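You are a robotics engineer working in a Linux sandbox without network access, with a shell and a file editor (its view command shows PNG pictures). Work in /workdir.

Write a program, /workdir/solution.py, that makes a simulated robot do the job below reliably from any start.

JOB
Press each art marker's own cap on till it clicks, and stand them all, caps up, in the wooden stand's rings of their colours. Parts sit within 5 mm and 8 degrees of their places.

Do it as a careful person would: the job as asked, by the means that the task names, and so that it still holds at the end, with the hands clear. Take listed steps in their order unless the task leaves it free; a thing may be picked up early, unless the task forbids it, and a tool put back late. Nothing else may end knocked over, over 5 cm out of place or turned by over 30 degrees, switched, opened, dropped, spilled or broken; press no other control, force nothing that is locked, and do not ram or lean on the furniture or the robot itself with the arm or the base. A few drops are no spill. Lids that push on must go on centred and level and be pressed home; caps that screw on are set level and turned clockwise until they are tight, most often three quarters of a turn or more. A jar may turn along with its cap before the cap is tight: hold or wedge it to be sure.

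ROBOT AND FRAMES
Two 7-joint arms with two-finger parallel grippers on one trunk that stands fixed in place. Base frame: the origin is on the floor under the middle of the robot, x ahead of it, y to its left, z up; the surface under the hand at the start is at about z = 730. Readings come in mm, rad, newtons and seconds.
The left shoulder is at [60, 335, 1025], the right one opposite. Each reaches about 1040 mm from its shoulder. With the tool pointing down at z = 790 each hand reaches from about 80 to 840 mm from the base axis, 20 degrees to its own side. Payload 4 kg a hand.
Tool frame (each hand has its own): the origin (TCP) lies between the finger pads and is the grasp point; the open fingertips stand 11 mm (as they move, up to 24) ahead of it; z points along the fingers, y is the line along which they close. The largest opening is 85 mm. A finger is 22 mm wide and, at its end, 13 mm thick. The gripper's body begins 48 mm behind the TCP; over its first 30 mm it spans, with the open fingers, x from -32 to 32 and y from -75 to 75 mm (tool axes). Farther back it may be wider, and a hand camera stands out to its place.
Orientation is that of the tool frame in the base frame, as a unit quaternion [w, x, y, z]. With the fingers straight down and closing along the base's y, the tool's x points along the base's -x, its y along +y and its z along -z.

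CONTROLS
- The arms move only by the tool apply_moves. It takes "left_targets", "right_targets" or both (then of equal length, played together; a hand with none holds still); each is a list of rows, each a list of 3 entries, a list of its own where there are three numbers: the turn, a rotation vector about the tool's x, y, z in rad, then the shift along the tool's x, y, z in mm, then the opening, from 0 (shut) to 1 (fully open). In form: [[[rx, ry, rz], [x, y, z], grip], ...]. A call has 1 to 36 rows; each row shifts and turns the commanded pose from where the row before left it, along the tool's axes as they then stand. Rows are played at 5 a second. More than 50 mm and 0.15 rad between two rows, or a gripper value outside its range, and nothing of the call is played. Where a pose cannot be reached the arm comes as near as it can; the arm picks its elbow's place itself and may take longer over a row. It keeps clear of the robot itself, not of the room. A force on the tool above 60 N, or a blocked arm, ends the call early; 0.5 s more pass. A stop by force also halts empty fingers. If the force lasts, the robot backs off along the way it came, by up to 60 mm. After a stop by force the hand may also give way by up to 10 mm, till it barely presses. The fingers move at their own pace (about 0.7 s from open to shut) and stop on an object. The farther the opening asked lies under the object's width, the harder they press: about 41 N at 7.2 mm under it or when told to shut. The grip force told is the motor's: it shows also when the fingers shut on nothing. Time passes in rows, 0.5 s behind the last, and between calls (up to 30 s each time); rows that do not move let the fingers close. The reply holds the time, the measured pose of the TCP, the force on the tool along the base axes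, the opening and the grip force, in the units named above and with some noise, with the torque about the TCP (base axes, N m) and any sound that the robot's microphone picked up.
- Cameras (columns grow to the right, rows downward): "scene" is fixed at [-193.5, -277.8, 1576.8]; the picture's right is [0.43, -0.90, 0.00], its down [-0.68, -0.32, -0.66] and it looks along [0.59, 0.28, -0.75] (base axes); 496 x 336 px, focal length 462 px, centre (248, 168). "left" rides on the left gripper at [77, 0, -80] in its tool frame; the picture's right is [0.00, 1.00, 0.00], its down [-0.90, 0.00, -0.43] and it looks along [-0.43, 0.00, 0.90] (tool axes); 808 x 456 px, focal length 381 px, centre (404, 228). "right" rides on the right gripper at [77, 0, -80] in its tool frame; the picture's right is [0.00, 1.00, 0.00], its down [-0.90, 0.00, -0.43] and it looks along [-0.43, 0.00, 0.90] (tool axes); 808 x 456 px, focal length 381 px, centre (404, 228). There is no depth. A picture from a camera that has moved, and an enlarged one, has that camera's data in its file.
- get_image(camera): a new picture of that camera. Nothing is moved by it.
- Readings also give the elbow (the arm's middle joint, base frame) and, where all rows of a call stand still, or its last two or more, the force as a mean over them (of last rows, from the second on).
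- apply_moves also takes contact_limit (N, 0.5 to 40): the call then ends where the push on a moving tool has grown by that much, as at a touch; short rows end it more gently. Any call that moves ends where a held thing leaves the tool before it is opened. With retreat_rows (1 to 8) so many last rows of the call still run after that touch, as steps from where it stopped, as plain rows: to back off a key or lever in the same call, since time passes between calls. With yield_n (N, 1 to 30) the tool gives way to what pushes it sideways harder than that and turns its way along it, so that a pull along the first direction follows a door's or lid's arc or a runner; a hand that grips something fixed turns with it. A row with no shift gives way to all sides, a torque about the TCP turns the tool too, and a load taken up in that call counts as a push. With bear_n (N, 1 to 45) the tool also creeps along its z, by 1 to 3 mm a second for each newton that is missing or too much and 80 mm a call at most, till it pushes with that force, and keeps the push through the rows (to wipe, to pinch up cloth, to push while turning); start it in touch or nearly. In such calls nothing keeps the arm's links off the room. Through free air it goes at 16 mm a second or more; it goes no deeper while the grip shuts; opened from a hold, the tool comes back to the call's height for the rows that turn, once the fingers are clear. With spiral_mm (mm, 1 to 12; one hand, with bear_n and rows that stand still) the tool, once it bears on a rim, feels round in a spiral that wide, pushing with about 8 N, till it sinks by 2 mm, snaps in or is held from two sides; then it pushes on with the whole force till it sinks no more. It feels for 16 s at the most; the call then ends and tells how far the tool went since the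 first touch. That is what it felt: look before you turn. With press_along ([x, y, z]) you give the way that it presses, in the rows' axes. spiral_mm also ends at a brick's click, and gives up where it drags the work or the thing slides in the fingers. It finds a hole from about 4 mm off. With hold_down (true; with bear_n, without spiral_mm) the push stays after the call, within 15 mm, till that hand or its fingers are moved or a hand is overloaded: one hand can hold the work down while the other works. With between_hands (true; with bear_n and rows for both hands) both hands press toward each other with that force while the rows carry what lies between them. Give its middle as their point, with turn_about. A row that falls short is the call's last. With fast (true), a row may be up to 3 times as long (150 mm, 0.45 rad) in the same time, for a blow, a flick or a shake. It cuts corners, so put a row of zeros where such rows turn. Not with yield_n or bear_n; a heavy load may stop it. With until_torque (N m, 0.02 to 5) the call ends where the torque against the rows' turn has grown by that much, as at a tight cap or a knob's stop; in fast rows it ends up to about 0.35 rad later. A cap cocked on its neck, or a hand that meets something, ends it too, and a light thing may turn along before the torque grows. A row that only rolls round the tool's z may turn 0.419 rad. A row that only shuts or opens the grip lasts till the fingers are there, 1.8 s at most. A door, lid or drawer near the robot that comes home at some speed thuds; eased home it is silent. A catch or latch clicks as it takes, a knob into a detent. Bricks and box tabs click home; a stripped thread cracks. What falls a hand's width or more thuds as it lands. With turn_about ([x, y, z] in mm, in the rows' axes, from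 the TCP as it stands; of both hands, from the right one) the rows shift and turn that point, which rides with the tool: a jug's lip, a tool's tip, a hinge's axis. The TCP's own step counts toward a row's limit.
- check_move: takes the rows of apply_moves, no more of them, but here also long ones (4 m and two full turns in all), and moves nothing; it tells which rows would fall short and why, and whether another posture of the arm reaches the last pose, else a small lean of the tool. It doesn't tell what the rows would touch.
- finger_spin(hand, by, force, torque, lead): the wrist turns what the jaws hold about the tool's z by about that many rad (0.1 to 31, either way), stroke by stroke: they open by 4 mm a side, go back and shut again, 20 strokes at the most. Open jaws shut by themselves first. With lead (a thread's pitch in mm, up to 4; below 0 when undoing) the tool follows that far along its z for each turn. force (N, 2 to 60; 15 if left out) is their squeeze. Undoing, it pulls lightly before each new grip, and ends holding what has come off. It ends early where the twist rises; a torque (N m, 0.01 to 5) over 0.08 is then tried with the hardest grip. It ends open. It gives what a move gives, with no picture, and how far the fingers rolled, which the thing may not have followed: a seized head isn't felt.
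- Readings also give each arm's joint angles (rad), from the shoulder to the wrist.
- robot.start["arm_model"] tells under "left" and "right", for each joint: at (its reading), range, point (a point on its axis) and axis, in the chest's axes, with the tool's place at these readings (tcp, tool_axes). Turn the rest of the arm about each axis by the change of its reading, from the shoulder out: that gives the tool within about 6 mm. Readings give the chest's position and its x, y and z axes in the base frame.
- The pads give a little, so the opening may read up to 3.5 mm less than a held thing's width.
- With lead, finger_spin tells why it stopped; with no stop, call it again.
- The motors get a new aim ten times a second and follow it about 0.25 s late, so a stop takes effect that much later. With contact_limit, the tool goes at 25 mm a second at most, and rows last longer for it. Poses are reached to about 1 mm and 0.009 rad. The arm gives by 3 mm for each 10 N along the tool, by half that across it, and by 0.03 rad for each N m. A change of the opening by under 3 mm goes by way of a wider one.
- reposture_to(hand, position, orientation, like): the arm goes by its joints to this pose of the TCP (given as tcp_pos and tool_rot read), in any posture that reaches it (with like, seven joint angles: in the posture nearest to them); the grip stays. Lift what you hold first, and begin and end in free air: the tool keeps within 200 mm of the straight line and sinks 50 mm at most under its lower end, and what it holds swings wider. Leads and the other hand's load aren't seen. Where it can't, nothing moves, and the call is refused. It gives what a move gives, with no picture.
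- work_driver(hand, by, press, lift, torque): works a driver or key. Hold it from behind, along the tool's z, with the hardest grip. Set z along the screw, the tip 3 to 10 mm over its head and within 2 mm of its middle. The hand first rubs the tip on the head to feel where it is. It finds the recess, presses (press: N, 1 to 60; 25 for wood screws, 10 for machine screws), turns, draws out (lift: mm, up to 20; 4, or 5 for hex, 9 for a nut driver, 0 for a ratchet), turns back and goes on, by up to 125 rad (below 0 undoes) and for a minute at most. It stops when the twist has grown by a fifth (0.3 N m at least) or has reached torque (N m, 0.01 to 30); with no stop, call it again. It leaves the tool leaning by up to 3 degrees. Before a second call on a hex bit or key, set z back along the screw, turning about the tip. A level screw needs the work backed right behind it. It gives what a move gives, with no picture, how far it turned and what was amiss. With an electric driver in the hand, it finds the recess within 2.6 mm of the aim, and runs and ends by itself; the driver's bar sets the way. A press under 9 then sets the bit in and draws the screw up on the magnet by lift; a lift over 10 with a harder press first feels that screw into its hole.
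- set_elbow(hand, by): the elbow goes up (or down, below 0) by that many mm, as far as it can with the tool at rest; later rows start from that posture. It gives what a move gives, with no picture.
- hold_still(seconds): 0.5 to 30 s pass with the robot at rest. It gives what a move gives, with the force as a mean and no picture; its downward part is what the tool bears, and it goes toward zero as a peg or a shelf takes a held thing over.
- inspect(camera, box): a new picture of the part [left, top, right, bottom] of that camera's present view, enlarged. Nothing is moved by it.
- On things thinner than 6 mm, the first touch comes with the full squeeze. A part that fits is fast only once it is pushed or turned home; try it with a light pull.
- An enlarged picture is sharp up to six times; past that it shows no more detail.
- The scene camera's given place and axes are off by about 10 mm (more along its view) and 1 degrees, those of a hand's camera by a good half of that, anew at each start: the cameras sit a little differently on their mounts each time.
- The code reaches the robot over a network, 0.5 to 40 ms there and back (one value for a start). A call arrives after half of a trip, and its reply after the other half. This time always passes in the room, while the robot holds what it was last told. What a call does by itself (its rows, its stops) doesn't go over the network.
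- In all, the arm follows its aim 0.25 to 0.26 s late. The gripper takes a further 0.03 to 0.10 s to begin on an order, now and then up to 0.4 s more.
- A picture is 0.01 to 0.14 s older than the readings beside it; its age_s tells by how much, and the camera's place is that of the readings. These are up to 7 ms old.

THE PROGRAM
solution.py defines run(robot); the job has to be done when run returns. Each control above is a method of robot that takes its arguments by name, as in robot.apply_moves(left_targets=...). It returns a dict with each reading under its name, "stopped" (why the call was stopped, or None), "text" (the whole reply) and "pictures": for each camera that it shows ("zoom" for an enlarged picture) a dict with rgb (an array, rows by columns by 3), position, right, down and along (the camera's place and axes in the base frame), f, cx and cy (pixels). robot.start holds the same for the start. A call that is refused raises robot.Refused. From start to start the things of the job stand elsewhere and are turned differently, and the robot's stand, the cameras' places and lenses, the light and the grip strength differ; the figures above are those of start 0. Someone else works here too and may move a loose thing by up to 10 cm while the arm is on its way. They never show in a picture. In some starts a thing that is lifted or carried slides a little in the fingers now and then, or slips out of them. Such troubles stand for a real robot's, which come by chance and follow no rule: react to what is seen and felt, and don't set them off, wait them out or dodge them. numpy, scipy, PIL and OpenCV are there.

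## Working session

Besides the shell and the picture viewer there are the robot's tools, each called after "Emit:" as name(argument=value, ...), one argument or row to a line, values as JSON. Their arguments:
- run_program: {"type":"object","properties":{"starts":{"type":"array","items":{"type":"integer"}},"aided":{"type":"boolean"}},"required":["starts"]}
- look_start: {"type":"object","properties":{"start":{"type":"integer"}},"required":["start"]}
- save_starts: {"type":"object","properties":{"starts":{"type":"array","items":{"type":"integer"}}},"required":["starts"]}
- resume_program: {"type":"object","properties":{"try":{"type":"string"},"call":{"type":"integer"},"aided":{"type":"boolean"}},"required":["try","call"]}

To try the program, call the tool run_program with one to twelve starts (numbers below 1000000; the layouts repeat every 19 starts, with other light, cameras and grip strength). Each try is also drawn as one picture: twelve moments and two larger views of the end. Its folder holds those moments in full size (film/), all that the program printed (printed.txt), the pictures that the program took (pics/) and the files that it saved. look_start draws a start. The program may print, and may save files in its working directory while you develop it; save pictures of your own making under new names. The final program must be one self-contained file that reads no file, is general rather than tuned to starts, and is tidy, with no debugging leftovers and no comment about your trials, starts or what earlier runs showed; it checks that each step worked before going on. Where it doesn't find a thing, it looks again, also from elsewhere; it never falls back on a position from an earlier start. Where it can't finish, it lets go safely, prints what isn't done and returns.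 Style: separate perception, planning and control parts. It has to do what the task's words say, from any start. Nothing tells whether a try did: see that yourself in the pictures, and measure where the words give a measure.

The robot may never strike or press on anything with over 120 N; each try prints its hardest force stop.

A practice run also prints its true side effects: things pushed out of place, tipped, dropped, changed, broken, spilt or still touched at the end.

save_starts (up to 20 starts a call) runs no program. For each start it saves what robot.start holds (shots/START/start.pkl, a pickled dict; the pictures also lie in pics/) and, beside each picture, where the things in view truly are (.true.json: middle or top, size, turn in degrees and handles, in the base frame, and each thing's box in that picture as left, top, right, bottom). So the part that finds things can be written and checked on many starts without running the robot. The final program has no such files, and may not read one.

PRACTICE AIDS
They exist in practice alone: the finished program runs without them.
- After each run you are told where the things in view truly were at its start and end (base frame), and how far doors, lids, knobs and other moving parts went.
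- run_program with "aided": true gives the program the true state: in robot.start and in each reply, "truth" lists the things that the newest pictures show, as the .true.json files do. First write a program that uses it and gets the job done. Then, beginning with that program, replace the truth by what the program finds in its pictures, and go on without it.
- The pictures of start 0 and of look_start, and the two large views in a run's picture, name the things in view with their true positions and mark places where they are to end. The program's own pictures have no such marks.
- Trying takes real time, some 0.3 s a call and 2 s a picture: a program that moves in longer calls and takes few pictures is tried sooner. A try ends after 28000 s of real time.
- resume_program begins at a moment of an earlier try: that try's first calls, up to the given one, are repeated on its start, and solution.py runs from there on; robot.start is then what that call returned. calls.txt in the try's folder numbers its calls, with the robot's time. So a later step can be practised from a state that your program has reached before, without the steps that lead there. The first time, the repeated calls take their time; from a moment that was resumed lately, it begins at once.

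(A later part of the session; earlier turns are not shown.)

View /workdir/dev/hands0.png

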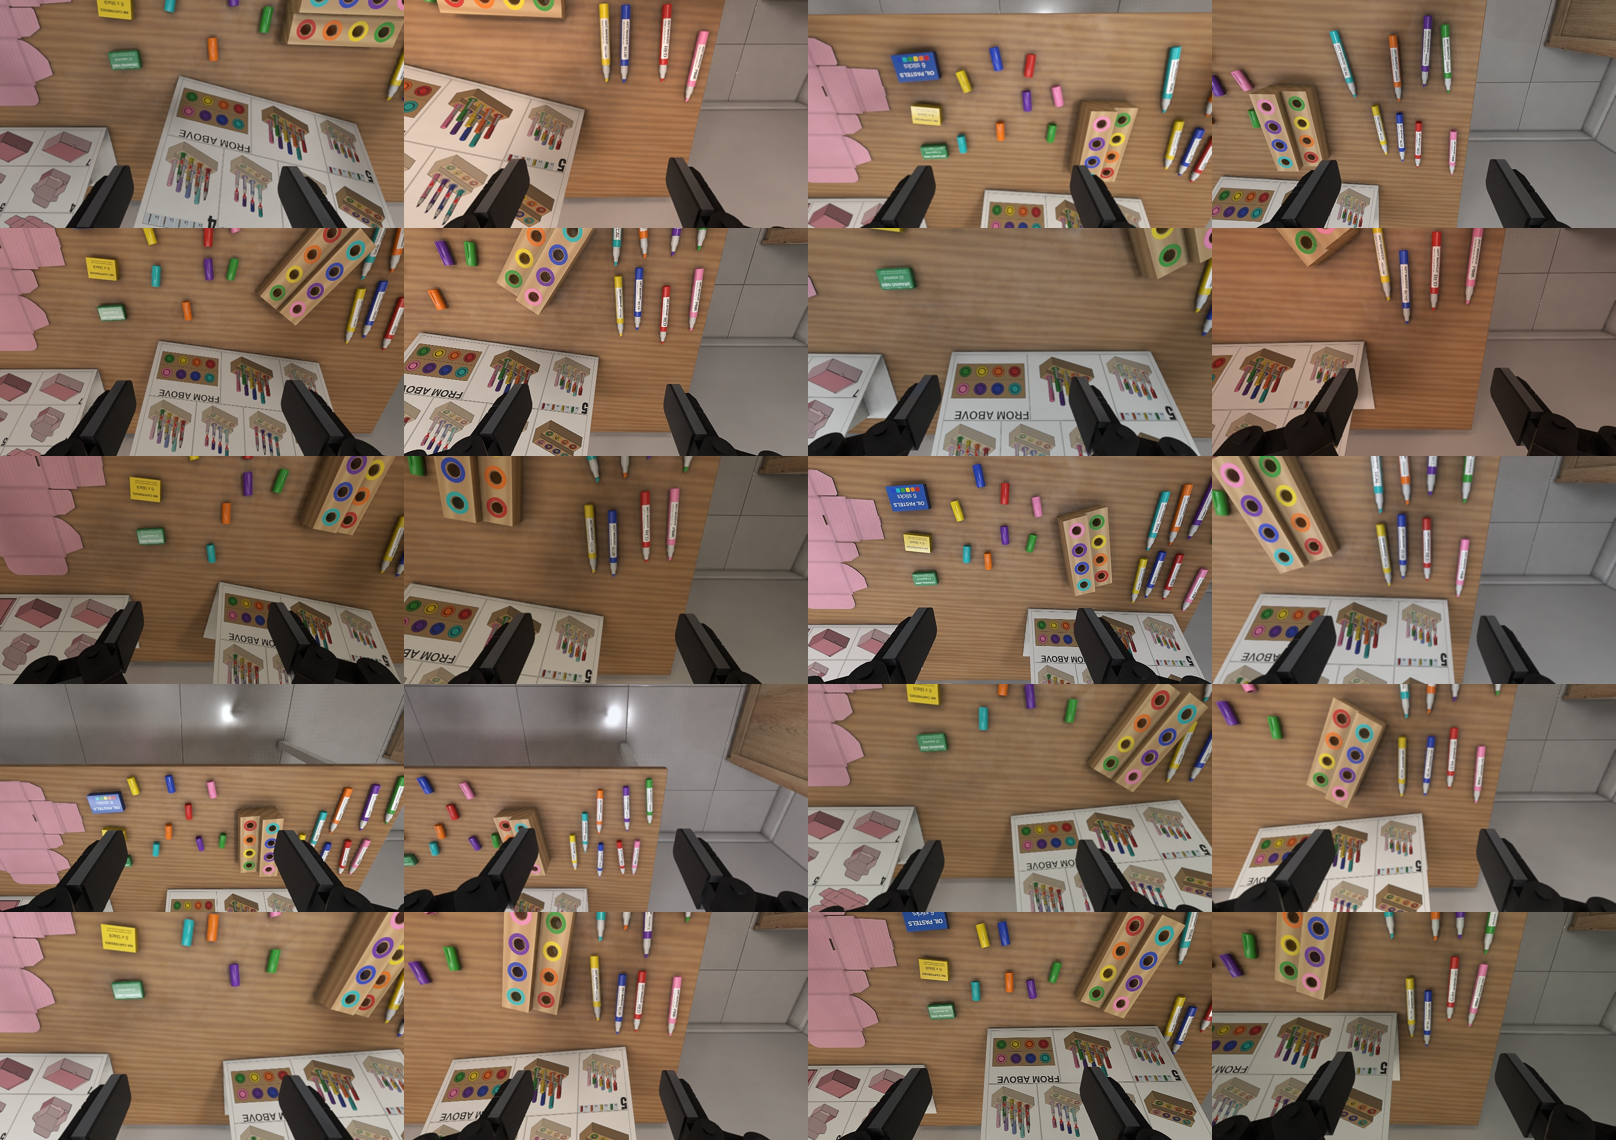

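View /workdir/dev/hands1.png

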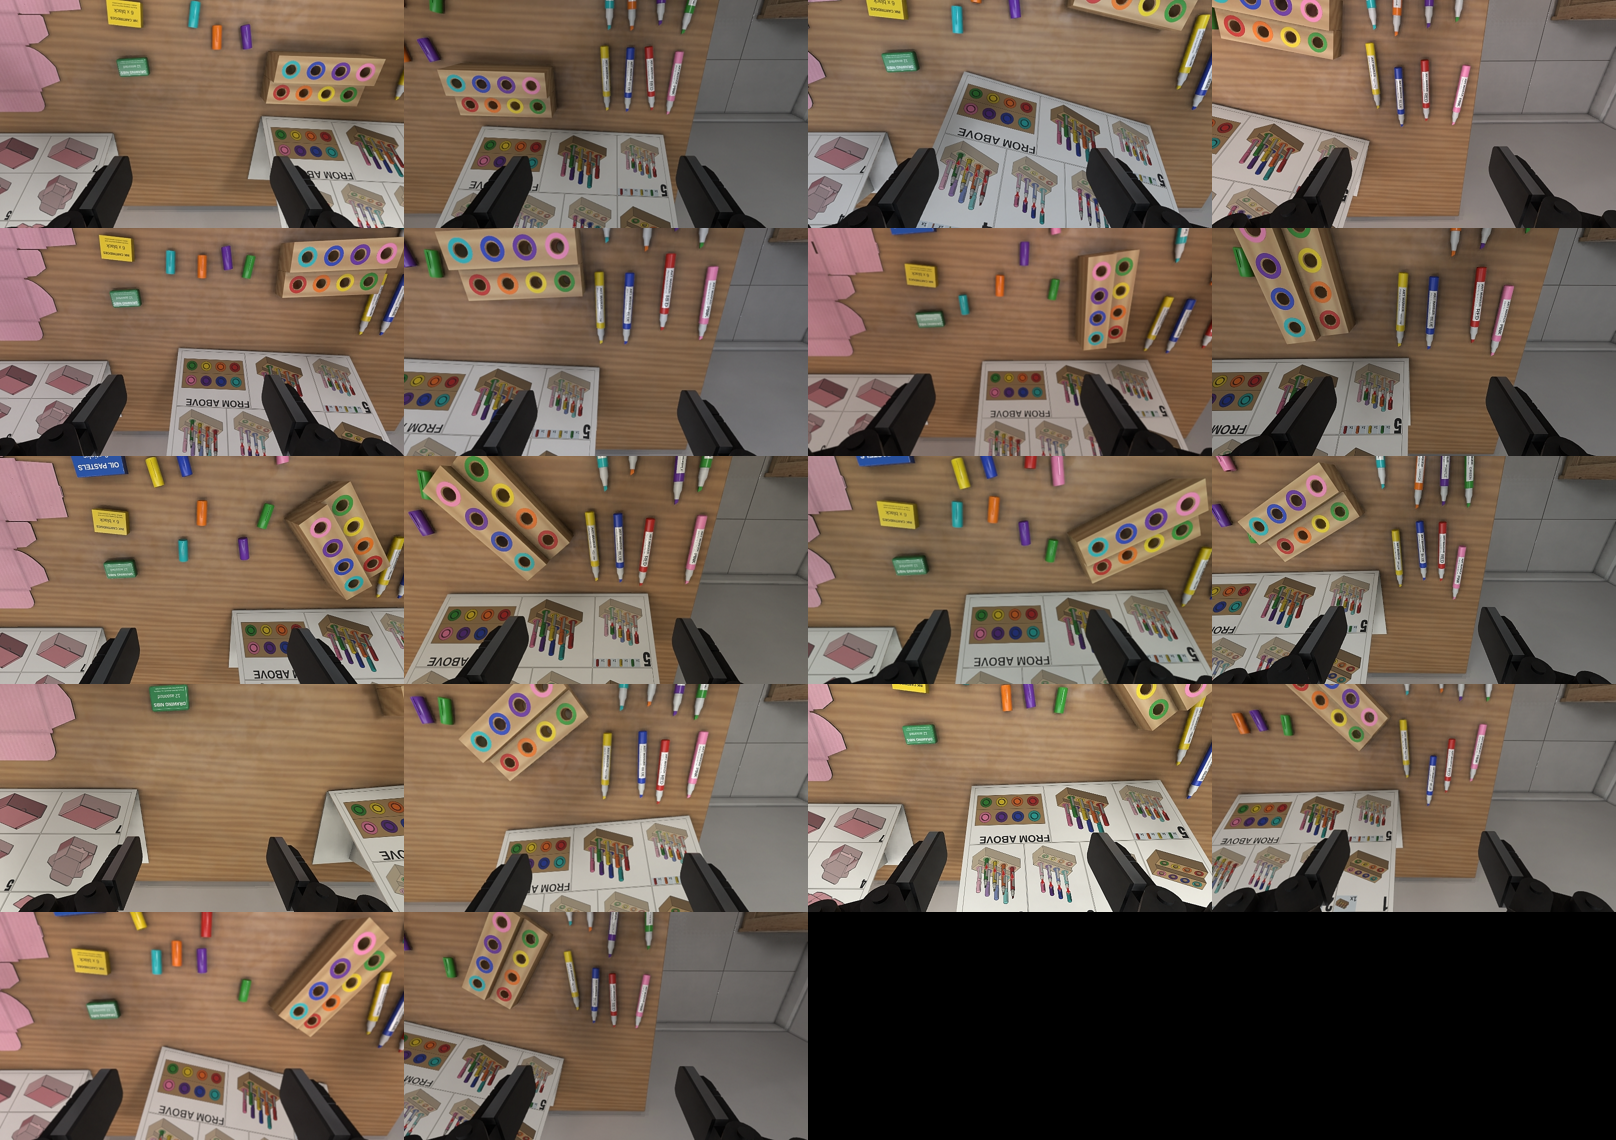

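```bash
cd /workdir; cat > dev/base.py <<'EOF'
import pickle, time
import numpy as np
from scipy.spatial.transform import Rotation as Rot
np.set_printoptions(precision=2, suppress=True, linewidth=160)
DOWN = np.diag([-1., 1., -1.])
def rv(v): return Rot.from_rotvec(v).as_matrix()
def Rz(d): return rv([0,0,np.radians(d)])
def Ry(d): return rv([0,np.radians(d),0])
def Rx(d): return rv([np.radians(d),0,0])
def logm(R): return Rot.from_matrix(R).as_rotvec()
class Bot:
    def __init__(s, robot):
        s.r = robot; s.last = robot.start; s.log=[]
        s.grip = {h: min(1.,robot.start[h+'_width']/85) for h in ('left','right')}
    def pose(s, h, rep=None):
        rep = rep or s.last
        q = rep[h+'_tool_rot']
        return np.array(rep[h+'_tcp_pos'],float), Rot.from_quat([q[1],q[2],q[3],q[0]]).as_matrix()
    def call(s, name, **kw):
        t=time.time()
        rep = getattr(s.r, name)(**kw)
        if 'left_tcp_pos' in rep: s.last = rep
        s.log.append((name, kw, rep))
        s.dt=time.time()-t
        return rep
    def rows(s, h, p1, R1, n=None, grip=None, step=45., turn=0.14, start=None):
        p0,R0 = start or s.pose(h)
        p1=np.array(p1,float)
        w = logm(R0.T@R1)
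        n = n or max(1,int(np.ceil(max(np.linalg.norm(p1-p0)/step, np.linalg.norm(w)/turn))))
        g = s.grip[h] if grip is None else grip
        out=[]
        for i in range(n):
            Ri = R0@rv(w*i/n)
            out.append([list(map(float,w/n)), list(map(float,Ri.T@(p1-p0)/n)), float(g)])
        return out
    def move(s, h, p1, R1=None, grip=None, step=45., turn=0.14, show=True, **kw):
        if R1 is None: R1=s.pose(h)[1]
        if grip is not None: s.grip[h]=grip
        rows = s.rows(h,p1,R1,step=step,turn=turn)
        for i in range(0,len(rows),36):
            rep = s.call('apply_moves', **{h+'_targets':rows[i:i+36]}, **kw)
        p,R = s.pose(h)
        if show: print(h,'->',np.array(p1),'err',p-p1,np.degrees(logm(R@R1.T)),'stop',rep['stopped'],'F',rep[h+'_force'],'w',rep[h+'_width'],'q',rep[h+'_joint angles'],'t',rep['t'],'dt %.1f'%s.dt, list(rep.get('pictures',{})))
        return rep
    def save(s, name='log.pkl'):
        pickle.dump((s.r.start,s.log), open(name,'wb'))
EOF
cat dev/base.py > solution.py; cat >> solution.py <<'EOF'
def run(robot):
    b=Bot(robot)
    T={t['name']:t for t in robot.start['truth']}
    print(robot.start['truth'][:2])
    rep=b.move('right',[380,-230,950],DOWN)
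    print(rep['text'])
    rep=b.call('get_image',camera='right'); print(rep.keys(), b.dt); print(rep['text'])
    rep=b.call('inspect',camera='right',box=[300,50,500,250]); print(rep.keys(), b.dt); print(rep['text']); print({k:(v if k!='rgb' else v.shape) for k,v in rep['pictures']['zoom'].items()})
    b.move('right',[420,-230,800],DOWN)
    b.call('get_image',camera='right')
    b.move('right',[400,-230,900],DOWN)
    b.move('right',[380,-230,900],Rz(90)@DOWN)
    b.move('right',[360,-230,800],Rz(179)@DOWN)
    b.call('get_image',camera='right')
    b.move('right',[360,-230,950],Rz(179)@DOWN)
    b.move('left',[400,200,900],DOWN)
    b.call('get_image',camera='left')
    b.move('left',[420,0,900],DOWN)
    b.move('left',[420,-10,840],DOWN)
    b.call('get_image',camera='left')
    b.move('left',[420,0,950],DOWN)
    b.move('left',[450,20,950],Ry(-35)@DOWN)
    b.call('get_image',camera='left')
    b.call('inspect',camera='scene',box=[240,0,460,220])
    rep=b.call('check_move',left_targets=[[[0,0,0],[0,0,900],1]]); print(rep)
    b.save()
EOF
```

```text
(no output)
```

Emit:
run_program(
  starts=[0],
  aided=true,
)

```text
start 0: the program ran to its end; ended at 16 s after 20 calls; force stops 0; side effects: none; picture: runs/003_start0/film.png
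truly, at the start (base frame, mm): marker stand middle [388.0, -24.0, 761.0], turned 88.0 degrees; red art marker middle [485.0, 242.0, 738.0], turned -87.0 degrees; orange art marker middle [307.0, 181.0, 738.0], turned -82.0 degrees; yellow art marker middle [485.0, 134.0, 738.0], turned -88.0 degrees; green art marker middle [281.0, 278.0, 738.0], turned -84.0 degrees; teal art marker middle [334.0, 125.0, 738.0], turned -95.0 degrees; blue art marker middle [486.0, 169.0, 738.0], turned -89.0 degrees; purple art marker middle [277.0, 226.0, 738.0], turned -90.0 degrees; pink art marker middle [526.0, 306.0, 738.0], turned -93.0 degrees; red art marker cap middle [291.0, -197.0, 740.0], turned 88.0 degrees; orange art marker cap middle [445.0, -246.0, 740.0], turned 96.0 degrees; yellow art marker cap middle [291.0, -315.0, 740.0], turned 102.0 degrees; green art marker cap middle [395.0, -150.0, 740.0], turned 85.0 degrees; teal art marker cap middle [360.0, -321.0, 740.0], turned 77.0 degrees; blue art marker cap middle [264.0, -273.0, 740.0], turned 101.0 degrees; purple art marker cap middle [351.0, -212.0, 740.0], turned 97.0 degrees
truly, at the end (base frame, mm): marker stand middle [388.0, -24.0, 761.0], turned 88.0 degrees; red art marker middle [485.0, 242.0, 738.0], turned -87.0 degrees; orange art marker middle [307.0, 181.0, 738.0], turned -82.0 degrees; yellow art marker middle [485.0, 134.0, 738.0], turned -88.0 degrees; green art marker middle [281.0, 278.0, 738.0], turned -84.0 degrees; teal art marker middle [334.0, 125.0, 738.0], turned -95.0 degrees; blue art marker middle [486.0, 169.0, 738.0], turned -89.0 degrees; purple art marker middle [277.0, 226.0, 738.0], turned -90.0 degrees; pink art marker middle [526.0, 306.0, 738.0], turned -93.0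 degrees; red art marker cap middle [291.0, -197.0, 740.0], turned 88.0 degrees; orange art marker cap middle [445.0, -246.0, 740.0], turned 96.0 degrees; yellow art marker cap middle [291.0, -315.0, 740.0], turned 102.0 degrees; green art marker cap middle [395.0, -150.0, 740.0], turned 85.0 degrees; teal art marker cap middle [360.0, -321.0, 740.0], turned 77.0 degrees; blue art marker cap middle [264.0, -273.0, 740.0], turned 101.0 degrees; purple art marker cap middle [351.0, -212.0, 740.0], turned 97.0 degrees
ulder); short by 266.0 mm and 0.0 rad; no clear posture reaches the last pose from here)', 'truth': [{'name': 'marker stand', 'centre': [388.0, -24.0, 761.0], 'size': [184.0, 96.0, 62.0], 'yaw': 88.0, 'tilt': 0, 'foot_top_z': [730.0, 792.0]}, {'name': 'red art marker', 'centre': [485.0, 242.0, 738.0], 'size': [15.0, 15.0, 134.0], 'yaw': -87.0, 'tilt': 90, 'foot_top_z': [730.0, 745.0]}, {'name': 'orange art marker', 'centre': [307.0, 181.0, 738.0], 'size': [15.0, 15.0, 134.0], 'yaw': -82.0, 'tilt': 90, 'foot_top_z': [730.0, 745.0]}, {'name': 'yellow art marker', 'centre': [485.0, 134.0, 738.0], 'size': [15.0, 15.0, 134.0], 'yaw': -88.0, 'tilt': 90, 'foot_top_z': [730.0, 745.0]}, {'name': 'green art marker', 'centre': [281.0, 278.0, 738.0], 'size': [15.0, 15.0, 134.0], 'yaw': -84.0, 'tilt': 90, 'foot_top_z': [730.0, 745.0]}, {'name': 'teal art marker', 'centre': [334.0, 125.0, 738.0], 'size': [15.0, 15.0, 134.0], 'yaw': -95.0, 'tilt': 90, 'foot_top_z': [730.0, 745.0]}, {'name': 'blue art marker', 'centre': [486.0, 169.0, 738.0], 'size': [15.0, 15.0, 134.0], 'yaw': -89.0, 'tilt': 90, 'foot_top_z': [730.0, 745.0]}, {'name': 'purple art marker', 'centre': [277.0, 226.0, 738.0], 'size': [15.0, 15.0, 134.0], 'yaw': -90.0, 'tilt': 90, 'foot_top_z': [730.0, 745.0]}, {'name':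 'pink art marker', 'centre': [526.0, 306.0, 738.0], 'size': [15.0, 15.0, 134.0], 'yaw': -93.0, 'tilt': 90, 'foot_top_z': [730.0, 745.0]}, {'name': 'red art marker cap', 'centre': [291.0, -197.0, 740.0], 'size': [18.0, 19.0, 42.0], 'yaw': 88.0, 'tilt': 90, 'foot_top_z': [730.0, 749.0]}, {'name': 'orange art marker cap', 'centre': [445.0, -246.0, 740.0], 'size': [18.0, 19.0, 42.0], 'yaw': 96.0, 'tilt': 90, 'foot_top_z': [730.0, 749.0]}, {'name': 'yellow art marker cap', 'centre': [291.0, -315.0, 740.0], 'size': [18.0, 19.0, 42.0], 'yaw': 102.0, 'tilt': 90, 'foot_top_z': [730.0, 749.0]}, {'name': 'green art marker cap', 'centre': [395.0, -150.0, 740.0], 'size': [18.0, 19.0, 42.0], 'yaw': 85.0, 'tilt': 90, 'foot_top_z': [730.0, 749.0]}, {'name': 'teal art marker cap', 'centre': [360.0, -321.0, 740.0], 'size': [18.0, 19.0, 42.0], 'yaw': 77.0, 'tilt': 90, 'foot_top_z': [730.0, 749.0]}, {'name': 'blue art marker cap', 'centre': [264.0, -273.0, 740.0], 'size': [18.0, 19.0, 42.0], 'yaw': 101.0, 'tilt': 90, 'foot_top_z': [730.0, 749.0]}, {'name': 'purple art marker cap', 'centre': [351.0, -212.0, 740.0], 'size': [18.0, 19.0, 42.0], 'yaw': 97.0, 'tilt': 90, 'foot_top_z': [730.0, 749.0]}], 'pictures': {}}
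```

```bash
cd /workdir; ls -R runs/003_start0; cut -c1-600 runs/003_start0/printed.txt; cat runs/003_start0/calls.txt | cut -c1-200
```

```text
runs/003_start0:
calls.txt
film
film.png
log.pkl
pics
printed.txt
solution.py

runs/003_start0/film:
00_0s.png
01_0s.png
02_7s.png
03_7s.png
04_7s.png
05_7s.png
06_13s.png
07_13s.png
08_13s.png
09_13s.png
10_16s.png
11_16s.png

runs/003_start0/pics:
000_left.json
000_left.png
000_right.json
000_right.png
000_scene.json
000_scene.png
002_right.json
002_right.png
003_zoom.json
003_zoom.png
005_right.json
005_right.png
010_right.json
010_right.png
013_left.json
013_left.png
017_left.json
017_left.png
020_left.json
020_left.png
021_zoom.json
021_zoom.png
[{'name': 'marker stand', 'centre': [388.0, -24.0, 761.0], 'size': [184.0, 96.0, 62.0], 'yaw': 88.0, 'tilt': 0, 'foot_top_z': [730.0, 792.0]}, {'name': 'red art marker', 'centre': [485.0, 242.0, 738.0], 'size': [15.0, 15.0, 134.0], 'yaw': -87.0, 'tilt': 90, 'foot_top_z': [730.0, 745.0]}]
right -> [ 380 -230  950] err [ 0.8 -2.  -0.7] [-0.23 -0.23  0.  ] stop None F [0.4, -0.2, 0.6] w 85.4 q [-0.661, 0.531, -1.363, 1.969, 0.586, 1.126, 2.194] t 1.4 dt 1.0 []
t: 1.4
left_tcp_pos: [528.3, 126.2, 1024.2]
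left_tool_rot: [0.0, 0.0, 1.0, 0.0]
left_force: [0.5, 0.8, 0.3]
left_wrist_torque: [-0.01, 0.02, -0.01]
left_width: 85.2
left_grip_force: 0.1
left_joint angles: [0.072, 0.574, -0.611, 1.244, 0.321, 1.417, 2.487]
left_elbow: [286.9, 320.6, 1381.6]
right_tcp_pos: [380.8, -232.0, 949.3]
right_tool_rot: [0.002, 0.0, 1.0, -0.002]
right_force: [0.4, -0.2, 0.6]
right_wrist_torque: [-0.01, -0.03, 0.0]
right_width: 85.4
right_grip_force: 0.1
right_joint angles: [-0.661, 0.531, -1.363, 1.969, 0.586, 1.126, 2.194]
right_elbow: [218.1, -468.5, 1390.1]
right joints allow a turn about the tool's z of: [5.934, -1.571]
chest position: [0.0, 0.2, 1024.8]
chest axes: [[1.0, 0.0, 0.0], [0.0, 1.0, 0.0], [0.0, 0.0, 1.0]]
dict_keys(['stopped', 'text', 'taken', 'truth', 'pictures']) 1.5367248058319092
taken
dict_keys(['stopped', 'text', '2.28 times; it has an f, cx and cy of its own', 'truth', 'pictures']) 1.1499743461608887
2.28 times; it has an f, cx and cy of its own
{'position': array([ 303. , -231.9, 1028.3]), 'right': array([-0.,  1., -0.]), 'down': array([0.9 , 0.  , 0.43]), 'along': array([ 0.43, -0.  , -0.9 ]), 'f': 869.5, 'cx': 413.1, 'cy': 405.8, 'age_s': 0.015, 'rgb': (456, 808, 3)}
right -> [ 420 -230  800] err [-1.4  2.1 -1.4] [0.23 0.23 0.  ] stop None F [0.6, -0.4, -0.3] w 85.4 q [-0.372, 0.806, -0.97, 2.059, 0.951, 0.813, 1.957] t 3.0 dt 1.0 []
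right -> [ 400 -230  900] err [-1.  -0.8  4.9] [0.23 0.   0.  ] stop None F [-0.6, -0.3, -1.1] w 85.4 q [-0.555, 0.611, -1.223, 1.995, 0.679, 1.026, 2.147] t 4.2 dt 0.8 []
right -> [ 380 -230  900] err [ 0.9  1.5 -1.8] [-0.   -0.16  0.  ] stop None F [-0.3, 0.9, -0.6] w 85.4 q [-0.494, 1.306, -1.951, 2.056, 1.154, 1.766, 3.058] t 7.1 dt 1.8 []
right -> [ 360 -230  800] err [17.4  1.4 87. ] [  0.12  -0.   -79.99] stop None F [-0.5, -0.7, -0.3] w 85.4 q [-0.374, 1.529, -2.152, 2.087, 1.222, 2.044, 3.058] t 8.1 dt 1.2 []
right -> [ 360 -230  950] err [ 17.3   2.3 -62.5] [  0.12  -0.13 -79.51] stop None F [-0.3, -0.6, -0.7] w 85.4 q [-0.37, 1.525, -2.15, 2.087, 1.22, 2.044, 3.063] t 8.9 dt 0.6 []
left -> [400 200 900] err [-0.3  1.1 -0.2] [ 0.   -0.23  0.11] stop None F [-0.9, 0.6, 0.0] w 85.2 q [-0.124, 0.398, -0.635, 1.984, 0.311, 0.852, 2.459] t 10.4 dt 1.0 []
left -> [420   0 900] err [-0.6 -0.2 -0.1] [0.11 0.   0.  ] stop None F [-0.3, -0.5, 0.0] w 85.2 q [0.377, 0.646, -0.593, 1.567, 0.398, 1.054, 2.065] t 12.1 dt 1.1 []
left -> [420 -10 840] err [ 1.7  0.5 -1.8] [0. 0. 0.] stop None F [0.0, -1.5, 0.0] w 85.2 q [0.428, 0.74, -0.531, 1.611, 0.445, 0.915, 2.019] t 13.1 dt 0.7 []
left -> [420   0 950] err [ 0.7 -1.9  1.7] [-0.11 -0.11  0.11] stop None F [0.0, -0.1, -0.1] w 85.2 q [0.368, 0.588, -0.614, 1.48, 0.353, 1.185, 2.103] t 14.4 dt 0.8 []
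left -> [450  20 950] err [-0.8  0.9 -0.3] [-0.25  0.45  0.04] stop None F [-0.3, 0.5, -0.4] w 85.2 q [0.78, 0.367, -0.237, 1.963, 0.988, 0.71, 1.412] t 15.9 dt 1.0 []
{'stopped': None, 'text': 'left hand would fall short: row 1 (row 1: joint 4 at its end (1 is at the shoulder); short by 266.0 mm and 0.0 rad; no clear posture reaches the last pose from here)', 'left hand would fall short': 'row 1 (row 1: joint 4 at its end (1 is at the shoulder); short by 266.0 mm and 0.0 rad; no clear posture reaches the last pose from here)', 'truth': [{'name': 'marker stand', 'centre': [388.0, -24.0, 761.0], 'size': [184.0, 96.0, 62.0], 'yaw': 88.0, 'tilt': 0, 'foot_top_z': [730.0, 792.0]}, {'name': 'red art marker', 'centre': [485.0, 242.0, 738.0], 'size': [15.0, 15.0, 1
1 1.4 s apply_moves
2 1.4 s get_image
3 1.5 s inspect
4 3.0 s apply_moves
5 3.0 s get_image
6 4.2 s apply_moves
7 7.1 s apply_moves
8 8.1 s apply_moves
9 8.2 s get_image
10 8.9 s apply_moves
11 10.4 s apply_moves
12 10.4 s get_image
13 12.1 s apply_moves
14 13.1 s apply_moves
15 13.1 s get_image
16 14.4 s apply_moves
17 15.9 s apply_moves
18 16.0 s get_image
19 16.0 s inspect
20 16.0 s check_move
```

View /workdir/runs/003_start0/film.png

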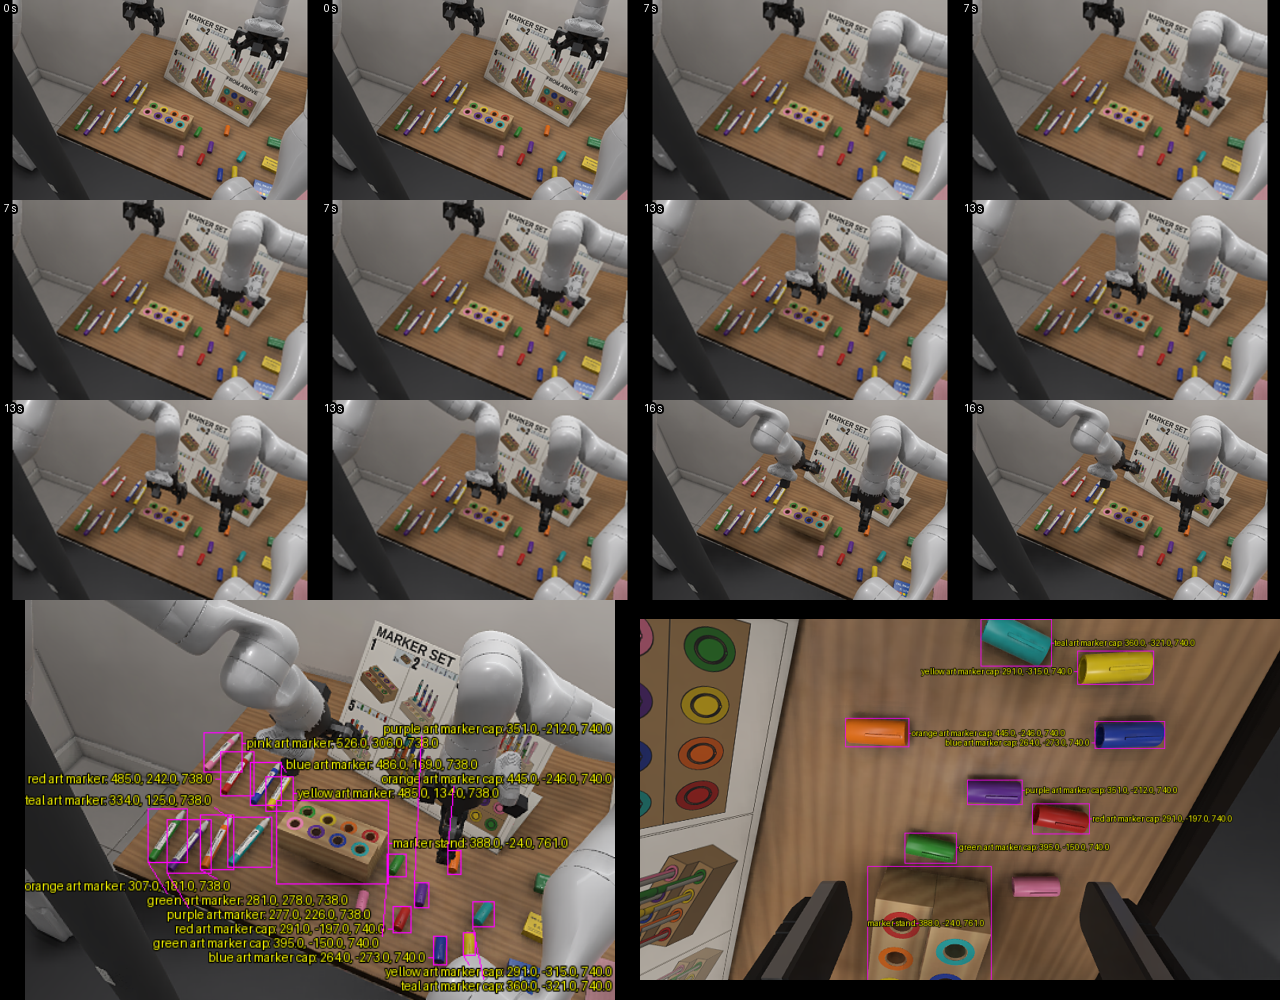

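View /workdir/runs/003_start0/pics/010_right.png

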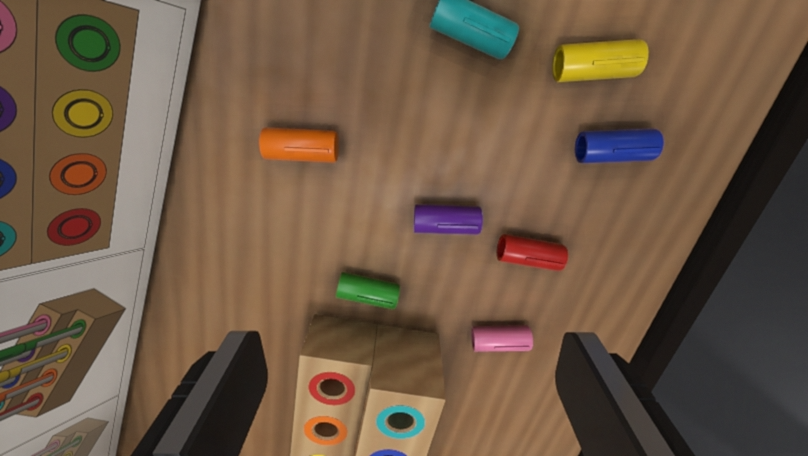

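View /workdir/runs/003_start0/pics/005_right.png

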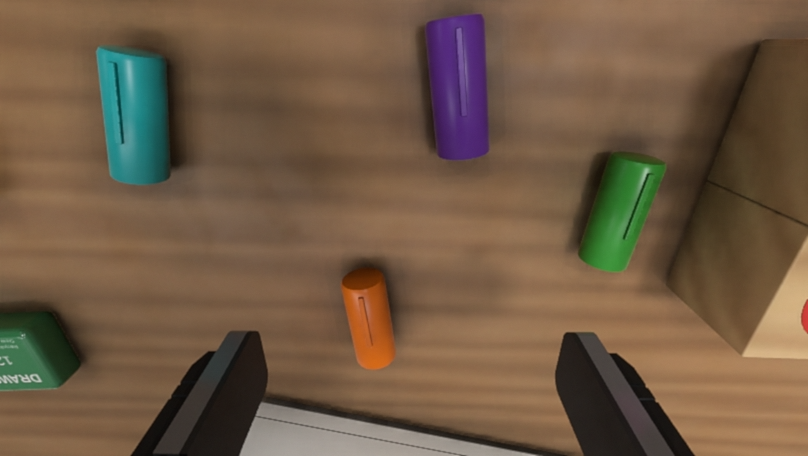

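View /workdir/runs/003_start0/pics/017_left.png

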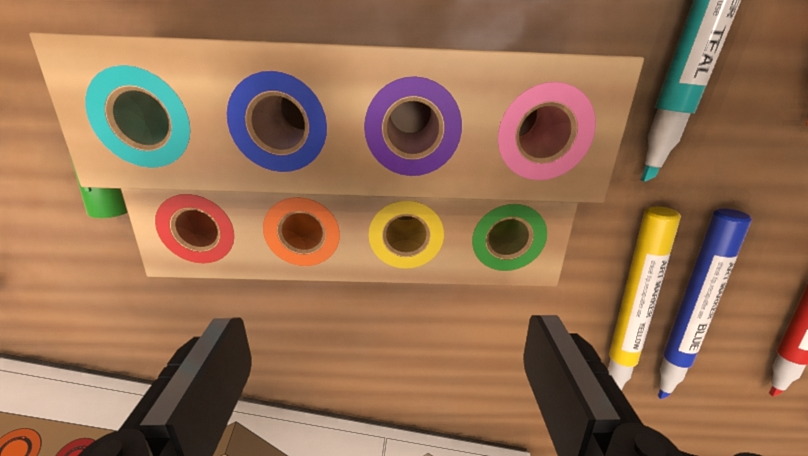

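View /workdir/runs/003_start0/pics/020_left.png

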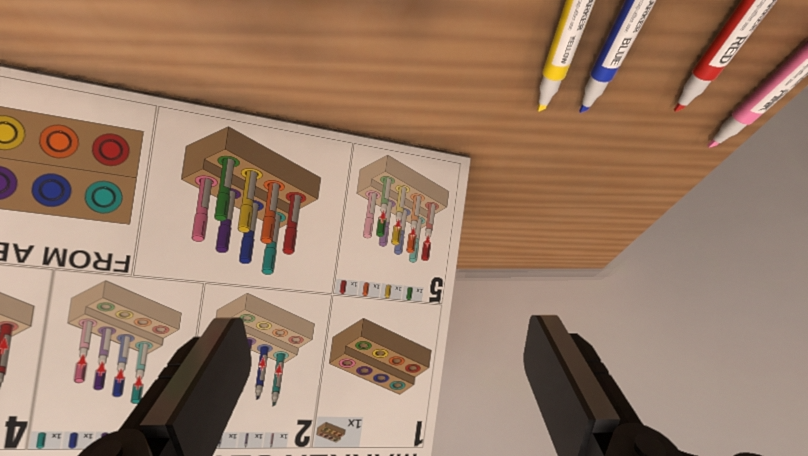

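View /workdir/runs/003_start0/pics/013_left.png

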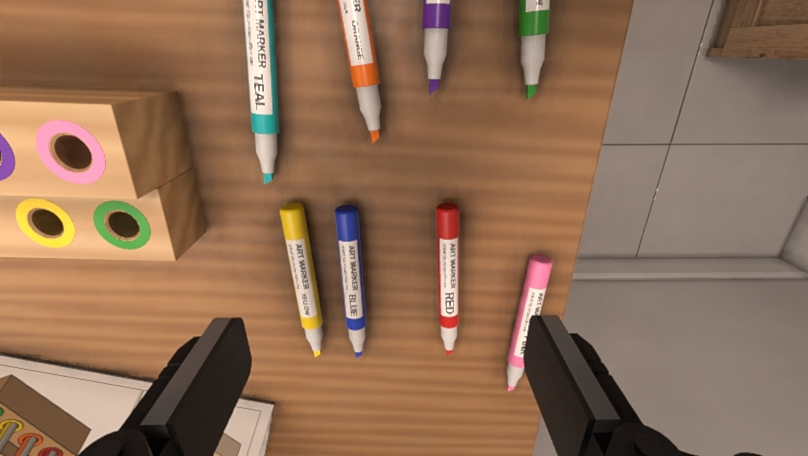

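View /workdir/runs/003_start0/pics/021_zoom.png

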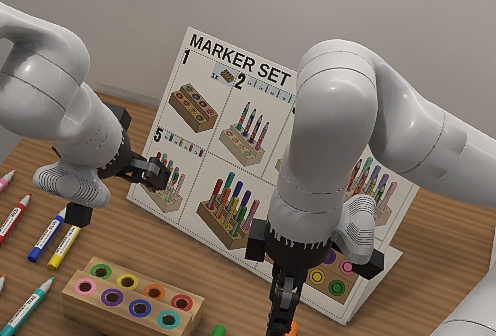

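```bash
cd /workdir; cat > dev/kin.py <<'EOF'
import numpy as np
from scipy.spatial.transform import Rotation as Rot
def axrot(a,t):
    K=np.array([[0,-a[2],a[1]],[a[2],0,-a[0]],[-a[1],a[0],0]])
    return np.eye(3)+np.sin(t)*K+(1-np.cos(t))*K@K
class Arm:
    def __init__(s,start,h):
        m=start['arm_model'][h]
        s.at=np.array(m['at']); s.rng=np.array(m['range']); s.pt=np.array(m['point'])+np.array(start['chest position'])
        s.ax=np.array(m['axis']); s.ax/=np.linalg.norm(s.ax,axis=1)[:,None]
        s.tcp=np.array(m['tcp'])+np.array(start['chest position']); s.R=np.array(m['tool_axes']).T
    def fk(s,q):
        R=np.eye(3); t=np.zeros(3); P=[];A=[]
        for i in range(7):
            P.append(R@s.pt[i]+t); A.append(R@s.ax[i])
            Ri=axrot(s.ax[i],q[i]-s.at[i])
            t=t+R@(s.pt[i]-Ri@s.pt[i]); R=R@Ri
        return R@s.tcp+t,R@s.R,np.array(P),np.array(A)
EOF
python3 -c "
import pickle,sys,numpy as np
sys.path.insert(0,'dev')
from base import *
from kin import *
st,log=pickle.load(open('runs/003_start0/log.pkl','rb'))
last=st
arms={h:Arm(st,h) for h in ('left','right')}
for n,kw,rep in log:
    if 'left_tcp_pos' in rep:
        last=rep
        h='left' if 'left_targets' in kw else 'right'
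        p,R,_,_=arms[h].fk(rep[h+'_joint angles'])
        q=rep[h+'_tool_rot']; Rm=Rot.from_quat([q[1],q[2],q[3],q[0]]).as_matrix()
        print('fk err',h,p-rep[h+'_tcp_pos'],np.degrees(logm(R@Rm.T)),rep['stopped'])
    for c,p in rep['pictures'].items():
        if c in('left','right'):
            q=last[c+'_tool_rot']; Rm=Rot.from_quat([q[1],q[2],q[3],q[0]]).as_matrix()
            Rc=np.array([p['right'],p['down'],p['along']]).T
            np.set_printoptions(precision=4)
            print(c,Rm.T@(p['position']-last[c+'_tcp_pos']),Rm.T@p['along'],Rm.T@p['right'],p['age_s'])
            np.set_printoptions(precision=2)
print(log[7][2]['text'])
"
```

```text
fk err right [ 0.14  0.1  -0.24] [0.06 0.04 0.01] None
right [ 77.4834  -0.0166 -79.3111] [-0.4288  0.0012  0.9034] [ 0.0005  1.     -0.001 ] 0.032
fk err right [0.23 0.07 0.29] [ 0.01 -0.11  0.05] None
right [ 77.7182   0.1182 -79.3899] [-0.4308 -0.0001  0.9024] [0.0008 1.     0.0005] 0.043
fk err right [ 0.71 -0.19 -0.08] [-0.03 -0.04 -0.06] None
fk err right [ 0.38  0.7  -0.15] [0.05 0.07 0.02] None
fk err right [ 0.64  0.06 -0.  ] [-0.   -0.1  -0.11] None
right [ 76.5626   0.3904 -79.4003] [-0.4296 -0.0003  0.903 ] [-0.0004  1.0001  0.0002] 0.033
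fk err right [ 0.22 -0.19  0.09] [-0.14 -0.09 -0.03] None
fk err left [0.35 0.19 0.08] [-0.06  0.04  0.02] None
left [ 75.8768   0.1521 -80.9042] [-0.429  -0.0011  0.9033] [-0.0002  1.      0.0011] 0.021
fk err left [ 0.13  0.66 -0.33] [0.02 0.06 0.02] None
fk err left [-0.05  0.54  0.2 ] [0.05 0.06 0.12] None
left [ 76.3   0.1 -80.6] [-0.429   0.0002  0.9033] [0.0011 1.     0.0004] 0.024
fk err left [ 0.3   0.93 -0.48] [0.14 0.07 0.04] None
fk err left [ 0.23 -0.24  0.7 ] [-0.03 -0.13 -0.09] None
left [ 76.0704   0.4766 -80.3092] [-0.4308 -0.0008  0.9024] [-0.0002  1.      0.0008] 0.033
t: 8.1
left_tcp_pos: [528.3, 126.3, 1024.3]
left_tool_rot: [0.0, 0.0, 1.0, 0.0]
left_force: [-0.2, -0.2, -0.1]
left_wrist_torque: [-0.01, -0.02, -0.01]
left_width: 85.2
left_grip_force: 0.2
left_joint angles: [0.072, 0.574, -0.611, 1.246, 0.321, 1.417, 2.487]
left_elbow: [283.5, 317.1, 1382.3]
right_tcp_pos: [377.4, -228.6, 887.0]
right_tool_rot: [-0.001, 0.76, -0.649, 0.0]
right_force: [-0.5, -0.7, -0.3]
right_wrist_torque: [0.01, 0.01, -0.01]
right_width: 85.4
right_grip_force: 0.1
right_joint angles: [-0.374, 1.529, -2.152, 2.087, 1.222, 2.044, 3.058]
right_elbow: [445.4, -498.8, 1048.7]
right hand out of reach, approached as far as the arm can: row 2 (row 2: joint 6, 7 at its end (1 is at the shoulder); short by 6.0 mm and 0.105 rad)
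right joints allow a turn about the tool's z of: [6.283, 0.0]
chest position: [0.0, 0.2, 1024.8]
chest axes: [[1.0, 0.0, 0.0], [0.0, 1.0, 0.0], [0.0, 0.0, 1.0]]
```

```bash
cd /workdir; cat >> dev/base.py <<'EOF'
class Bot2(Bot):
    def __init__(s, robot):
        super().__init__(robot)
        s.cmd={h:s.pose(h) for h in ('left','right')}
    def go(s, tag='', step=45., turn=0.14, extra=0, grips=None, **kw):
        paths={h:kw.pop(h) for h in ('left','right') if h in kw}
        if grips: s.grip.update(grips)
        rows={}
        for h,path in paths.items():
            rows[h]=[]; cur=s.cmd[h]
            for p,R in path:
                p=cur[0] if p is None else np.array(p,float); R=cur[1] if R is None else R
                rows[h]+=s.rows(h,p,R,step=step,turn=turn,start=cur); cur=(p,R)
            s.cmd[h]=cur
        n=max(len(r) for r in rows.values())+extra
        for h in rows: rows[h]+=[[[0,0,0],[0,0,0],float(s.grip[h])]]*(n-len(rows[h]))
        for i in range(0,n,36):
            rep=s.call('apply_moves',**{h+'_targets':r[i:i+36] for h,r in rows.items()},**kw)
        s.show(tag,paths)
        return rep
    def show(s,tag,hands=('left','right')):
        rep=s.last
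        for h in hands:
            p,R=s.pose(h)
            print(f'[{len(s.log)}]',tag,h,p,'err',p-s.cmd[h][0],np.degrees(logm(R@s.cmd[h][1].T)),'F',rep[h+'_force'],'w',rep[h+'_width'],rep[h+'_grip_force'],'q',np.array(rep[h+'_joint angles']),'el',np.round(rep[h+'_elbow']),'t',rep['t'])
        odd=[l for l in rep['text'].split('\n') if not l.startswith(('t:','left_','right_','chest','left joints','right joints'))]
        if odd or rep['stopped']: print('     !!',rep['stopped'],odd)
    def hold(s,t=0.5,hands=('left','right')):
        s.call('hold_still',seconds=t); s.show('hold',hands)
    def rebase(s,h): s.cmd[h]=s.pose(h)
    def pic(s,c):
        rep=s.call('get_image',camera=c); return rep
EOF
cat dev/base.py > solution.py; cat >> solution.py <<'EOF'
def run(robot):
    b=Bot2(robot)
    T={t['name']:t for t in robot.start['truth']}
    b.go('a',right=[([480,-330,900],DOWN)]); b.hold(hands=['right']); b.hold(1,hands=['right'])
    b.go('b',right=[([480,-330,780],DOWN)],grips={'right':0}); b.hold(hands=['right']); b.hold(1,hands=['right'])
    b.go('touch',right=[([480,-330,740],DOWN)],contact_limit=4); b.hold(hands=['right'])
    b.rebase('right')
    b.go('zero',right=[(None,None)]); 
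    b.go('up',right=[(b.cmd['right'][0]+[0,0,10],None)],grips={'right':0.3}); b.hold(hands=['right'])
    b.go('touch',right=[([480,-330,740],DOWN)],contact_limit=4,step=2); b.hold(hands=['right'])
    b.rebase('right')
    b.go('up',right=[([480,-330,800],DOWN)],grips={'right':0.4}); b.hold(hands=['right'])
    for g in (0.3,0.25,0.2,0.1):
        b.go('g%.2f'%g,right=[(None,None)],grips={'right':g})
    m=T['red art marker']; c=T['red art marker cap']
    RL=Rz(m['yaw']+90)@DOWN; RR=Rz(c['yaw']-90)@DOWN
    d=Rz(m['yaw']+90)@[1,0,0]
    pl=np.array(m['centre'],float)-d*10; pr=np.array(c['centre'],float)
    pl[2]=pr[2]=756
    b.go('over',left=[(pl+[0,0,200],RL),(pl+[0,0,40],RL)],right=[(pr+[0,0,40],RR)],grips={'left':0.4,'right':0.4},extra=2)
    b.pic('left'); b.pic('right')
    b.go('down',left=[(pl,RL)],right=[(pr,RR)],step=15,extra=1)
    b.go('shut',left=[(None,None)],right=[(None,None)],grips={'left':0,'right':0})
    b.pic('left'); b.pic('right')
    b.go('lift',left=[(pl+[0,0,120],RL)],right=[(pr+[0,0,120],RR)])
    M=np.array([380,0,950.])
    RL2=Rx(-45)@DOWN; RR2=Rx(45)@Rz(180)@DOWN
    pl2=M-RL2@[0,0,756-737.5]; pr2=M+[77+21+20,0,0]-RR2@[0,0,756-739.2]
    b.go('mate0',left=[(pl2+[0,60,0],RL2)],right=[([380,-200,950],Rz(-90)@DOWN),(pr2+[0,-60,0],RR2)])
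    b.go('mate1',left=[(pl2,RL2)],right=[(pr2,RR2)],extra=2)
    b.pic('left'); b.pic('right'); b.pic('scene')
    for k in range(26):
        b.go('push%d'%k,right=[(b.cmd['right'][0]+[-(8 if k<4 else 1.5),0,0],None)])
        if np.linalg.norm(b.last['right_force'])>35 or b.last['stopped']: break
    b.pic('left'); b.pic('right'); print(b.pic('scene')['truth'])
    b.save()
EOF
```

```text
(no output)
```

Emit:
run_program(
  starts=[0],
  aided=true,
)

```text
start 0: the program ran to its end; ended at 56 s after 61 calls; force stops 0; side effects: am red is still touched; am red/cap is still touched; picture: runs/004_start0/film.png
truly, at the start (base frame, mm): marker stand middle [388.0, -24.0, 761.0], turned 88.0 degrees; red art marker middle [485.0, 242.0, 738.0], turned -87.0 degrees; orange art marker middle [307.0, 181.0, 738.0], turned -82.0 degrees; yellow art marker middle [485.0, 134.0, 738.0], turned -88.0 degrees; green art marker middle [281.0, 278.0, 738.0], turned -84.0 degrees; teal art marker middle [334.0, 125.0, 738.0], turned -95.0 degrees; blue art marker middle [486.0, 169.0, 738.0], turned -89.0 degrees; purple art marker middle [277.0, 226.0, 738.0], turned -90.0 degrees; pink art marker middle [526.0, 306.0, 738.0], turned -93.0 degrees; red art marker cap middle [291.0, -197.0, 740.0], turned 88.0 degrees; orange art marker cap middle [445.0, -246.0, 740.0], turned 96.0 degrees; yellow art marker cap middle [291.0, -315.0, 740.0], turned 102.0 degrees; green art marker cap middle [395.0, -150.0, 740.0], turned 85.0 degrees; teal art marker cap middle [360.0, -321.0, 740.0], turned 77.0 degrees; blue art marker cap middle [264.0, -273.0, 740.0], turned 101.0 degrees; purple art marker cap middle [351.0, -212.0, 740.0], turned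 97.0 degrees
truly, at the end (base frame, mm): marker stand middle [388.0, -24.0, 761.0], turned 88.0 degrees; red art marker middle [385.0, -1.0, 950.0], turned -91.0 degrees; orange art marker middle [307.0, 181.0, 738.0], turned -82.0 degrees; yellow art marker middle [485.0, 134.0, 738.0], turned -88.0 degrees; green art marker middle [281.0, 278.0, 738.0], turned -84.0 degrees; teal art marker middle [334.0, 125.0, 738.0], turned -95.0 degrees; blue art marker middle [486.0, 169.0, 738.0], turned -89.0 degrees; purple art marker middle [277.0, 226.0, 738.0], turned -90.0 degrees; pink art marker middle [526.0, 306.0, 738.0], turned -93.0 degrees; red art marker cap middle [439.0, -3.0, 951.0], turned -90.0 degrees; orange art marker cap middle [445.0, -246.0, 740.0], turned 96.0 degrees; yellow art marker cap middle [291.0, -315.0, 740.0], turned 102.0 degrees; green art marker cap middle [395.0, -150.0, 740.0], turned 85.0 degrees; teal art marker cap middle [360.0, -321.0, 740.0], turned 77.0 degrees; blue art marker cap middle [264.0, -273.0, 740.0], turned 101.0 degrees; purple art marker cap middle [351.0, -212.0, 740.0], turned 97.0 degrees
0.84 -0.97] F [9.7, 2.8, -3.4] w 17.7 40.7 q [-0.4   0.62 -0.95  1.95 -0.48  0.5   0.02] el [ 277. -431. 1370.] t 56.0
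[{'name': 'marker stand', 'centre': [388.0, -24.0, 761.0], 'size': [184.0, 96.0, 62.0], 'yaw': 88.0, 'tilt': 0, 'foot_top_z': [730.0, 792.0]}, {'name': 'red art marker', 'centre': [385.0, -1.0, 950.0], 'size': [15.0, 15.0, 134.0], 'yaw': -91.0, 'tilt': 90, 'foot_top_z': [939.0, 962.0]}, {'name': 'orange art marker', 'centre': [307.0, 181.0, 738.0], 'size': [15.0, 15.0, 134.0], 'yaw': -82.0, 'tilt': 90, 'foot_top_z': [730.0, 745.0]}, {'name': 'yellow art marker', 'centre': [485.0, 134.0, 738.0], 'size': [15.0, 15.0, 134.0], 'yaw': -88.0, 'tilt': 90, 'foot_top_z': [730.0, 745.0]}, {'name': 'green art marker', 'centre': [281.0, 278.0, 738.0], 'size': [15.0, 15.0, 134.0], 'yaw': -84.0, 'tilt': 90, 'foot_top_z': [730.0, 745.0]}, {'name': 'teal art marker', 'centre': [334.0, 125.0, 738.0], 'size': [15.0, 15.0, 134.0], 'yaw': -95.0, 'tilt': 90, 'foot_top_z': [730.0, 745.0]}, {'name': 'blue art marker', 'centre': [486.0, 169.0, 738.0], 'size': [15.0, 15.0, 134.0], 'yaw': -89.0, 'tilt': 90, 'foot_top_z': [730.0, 745.0]}, {'name': 'purple art marker', 'centre': [277.0, 226.0, 738.0], 'size': [15.0, 15.0, 134.0], 'yaw': -90.0, 'tilt': 90, 'foot_top_z': [730.0, 745.0]}, {'name': 'pink art marker', 'centre': [526.0, 306.0, 738.0], 'size': [15.0, 15.0, 134.0], 'yaw': -93.0, 'tilt': 90, 'foot_top_z': [730.0, 745.0]}, {'name': 'red art marker cap', 'centre': [439.0, -3.0, 951.0], 'size': [18.0, 19.0, 42.0], 'yaw': -90.0, 'tilt': 89, 'foot_top_z': [938.0, 965.0]}, {'name': 'orange art marker cap', 'centre': [445.0, -246.0, 740.0], 'size': [18.0, 19.0, 42.0], 'yaw': 96.0, 'tilt': 90, 'foot_top_z': [730.0, 749.0]}, {'name': 'yellow art marker cap', 'centre': [291.0, -315.0, 740.0], 'size': [18.0, 19.0, 42.0], 'yaw': 102.0, 'tilt': 90, 'foot_top_z': [730.0, 749.0]}, {'name': 'green art marker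 cap', 'centre': [395.0, -150.0, 740.0], 'size': [18.0, 19.0, 42.0], 'yaw': 85.0, 'tilt': 90, 'foot_top_z': [730.0, 749.0]}, {'name': 'teal art marker cap', 'centre': [360.0, -321.0, 740.0], 'size': [18.0, 19.0, 42.0], 'yaw': 77.0, 'tilt': 90, 'foot_top_z': [730.0, 749.0]}, {'name': 'blue art marker cap', 'centre': [264.0, -273.0, 740.0], 'size': [18.0, 19.0, 42.0], 'yaw': 101.0, 'tilt': 90, 'foot_top_z': [730.0, 749.0]}, {'name': 'purple art marker cap', 'centre': [351.0, -212.0, 740.0], 'size': [18.0, 19.0, 42.0], 'yaw': 97.0, 'tilt': 90, 'foot_top_z': [730.0, 749.0]}]
```

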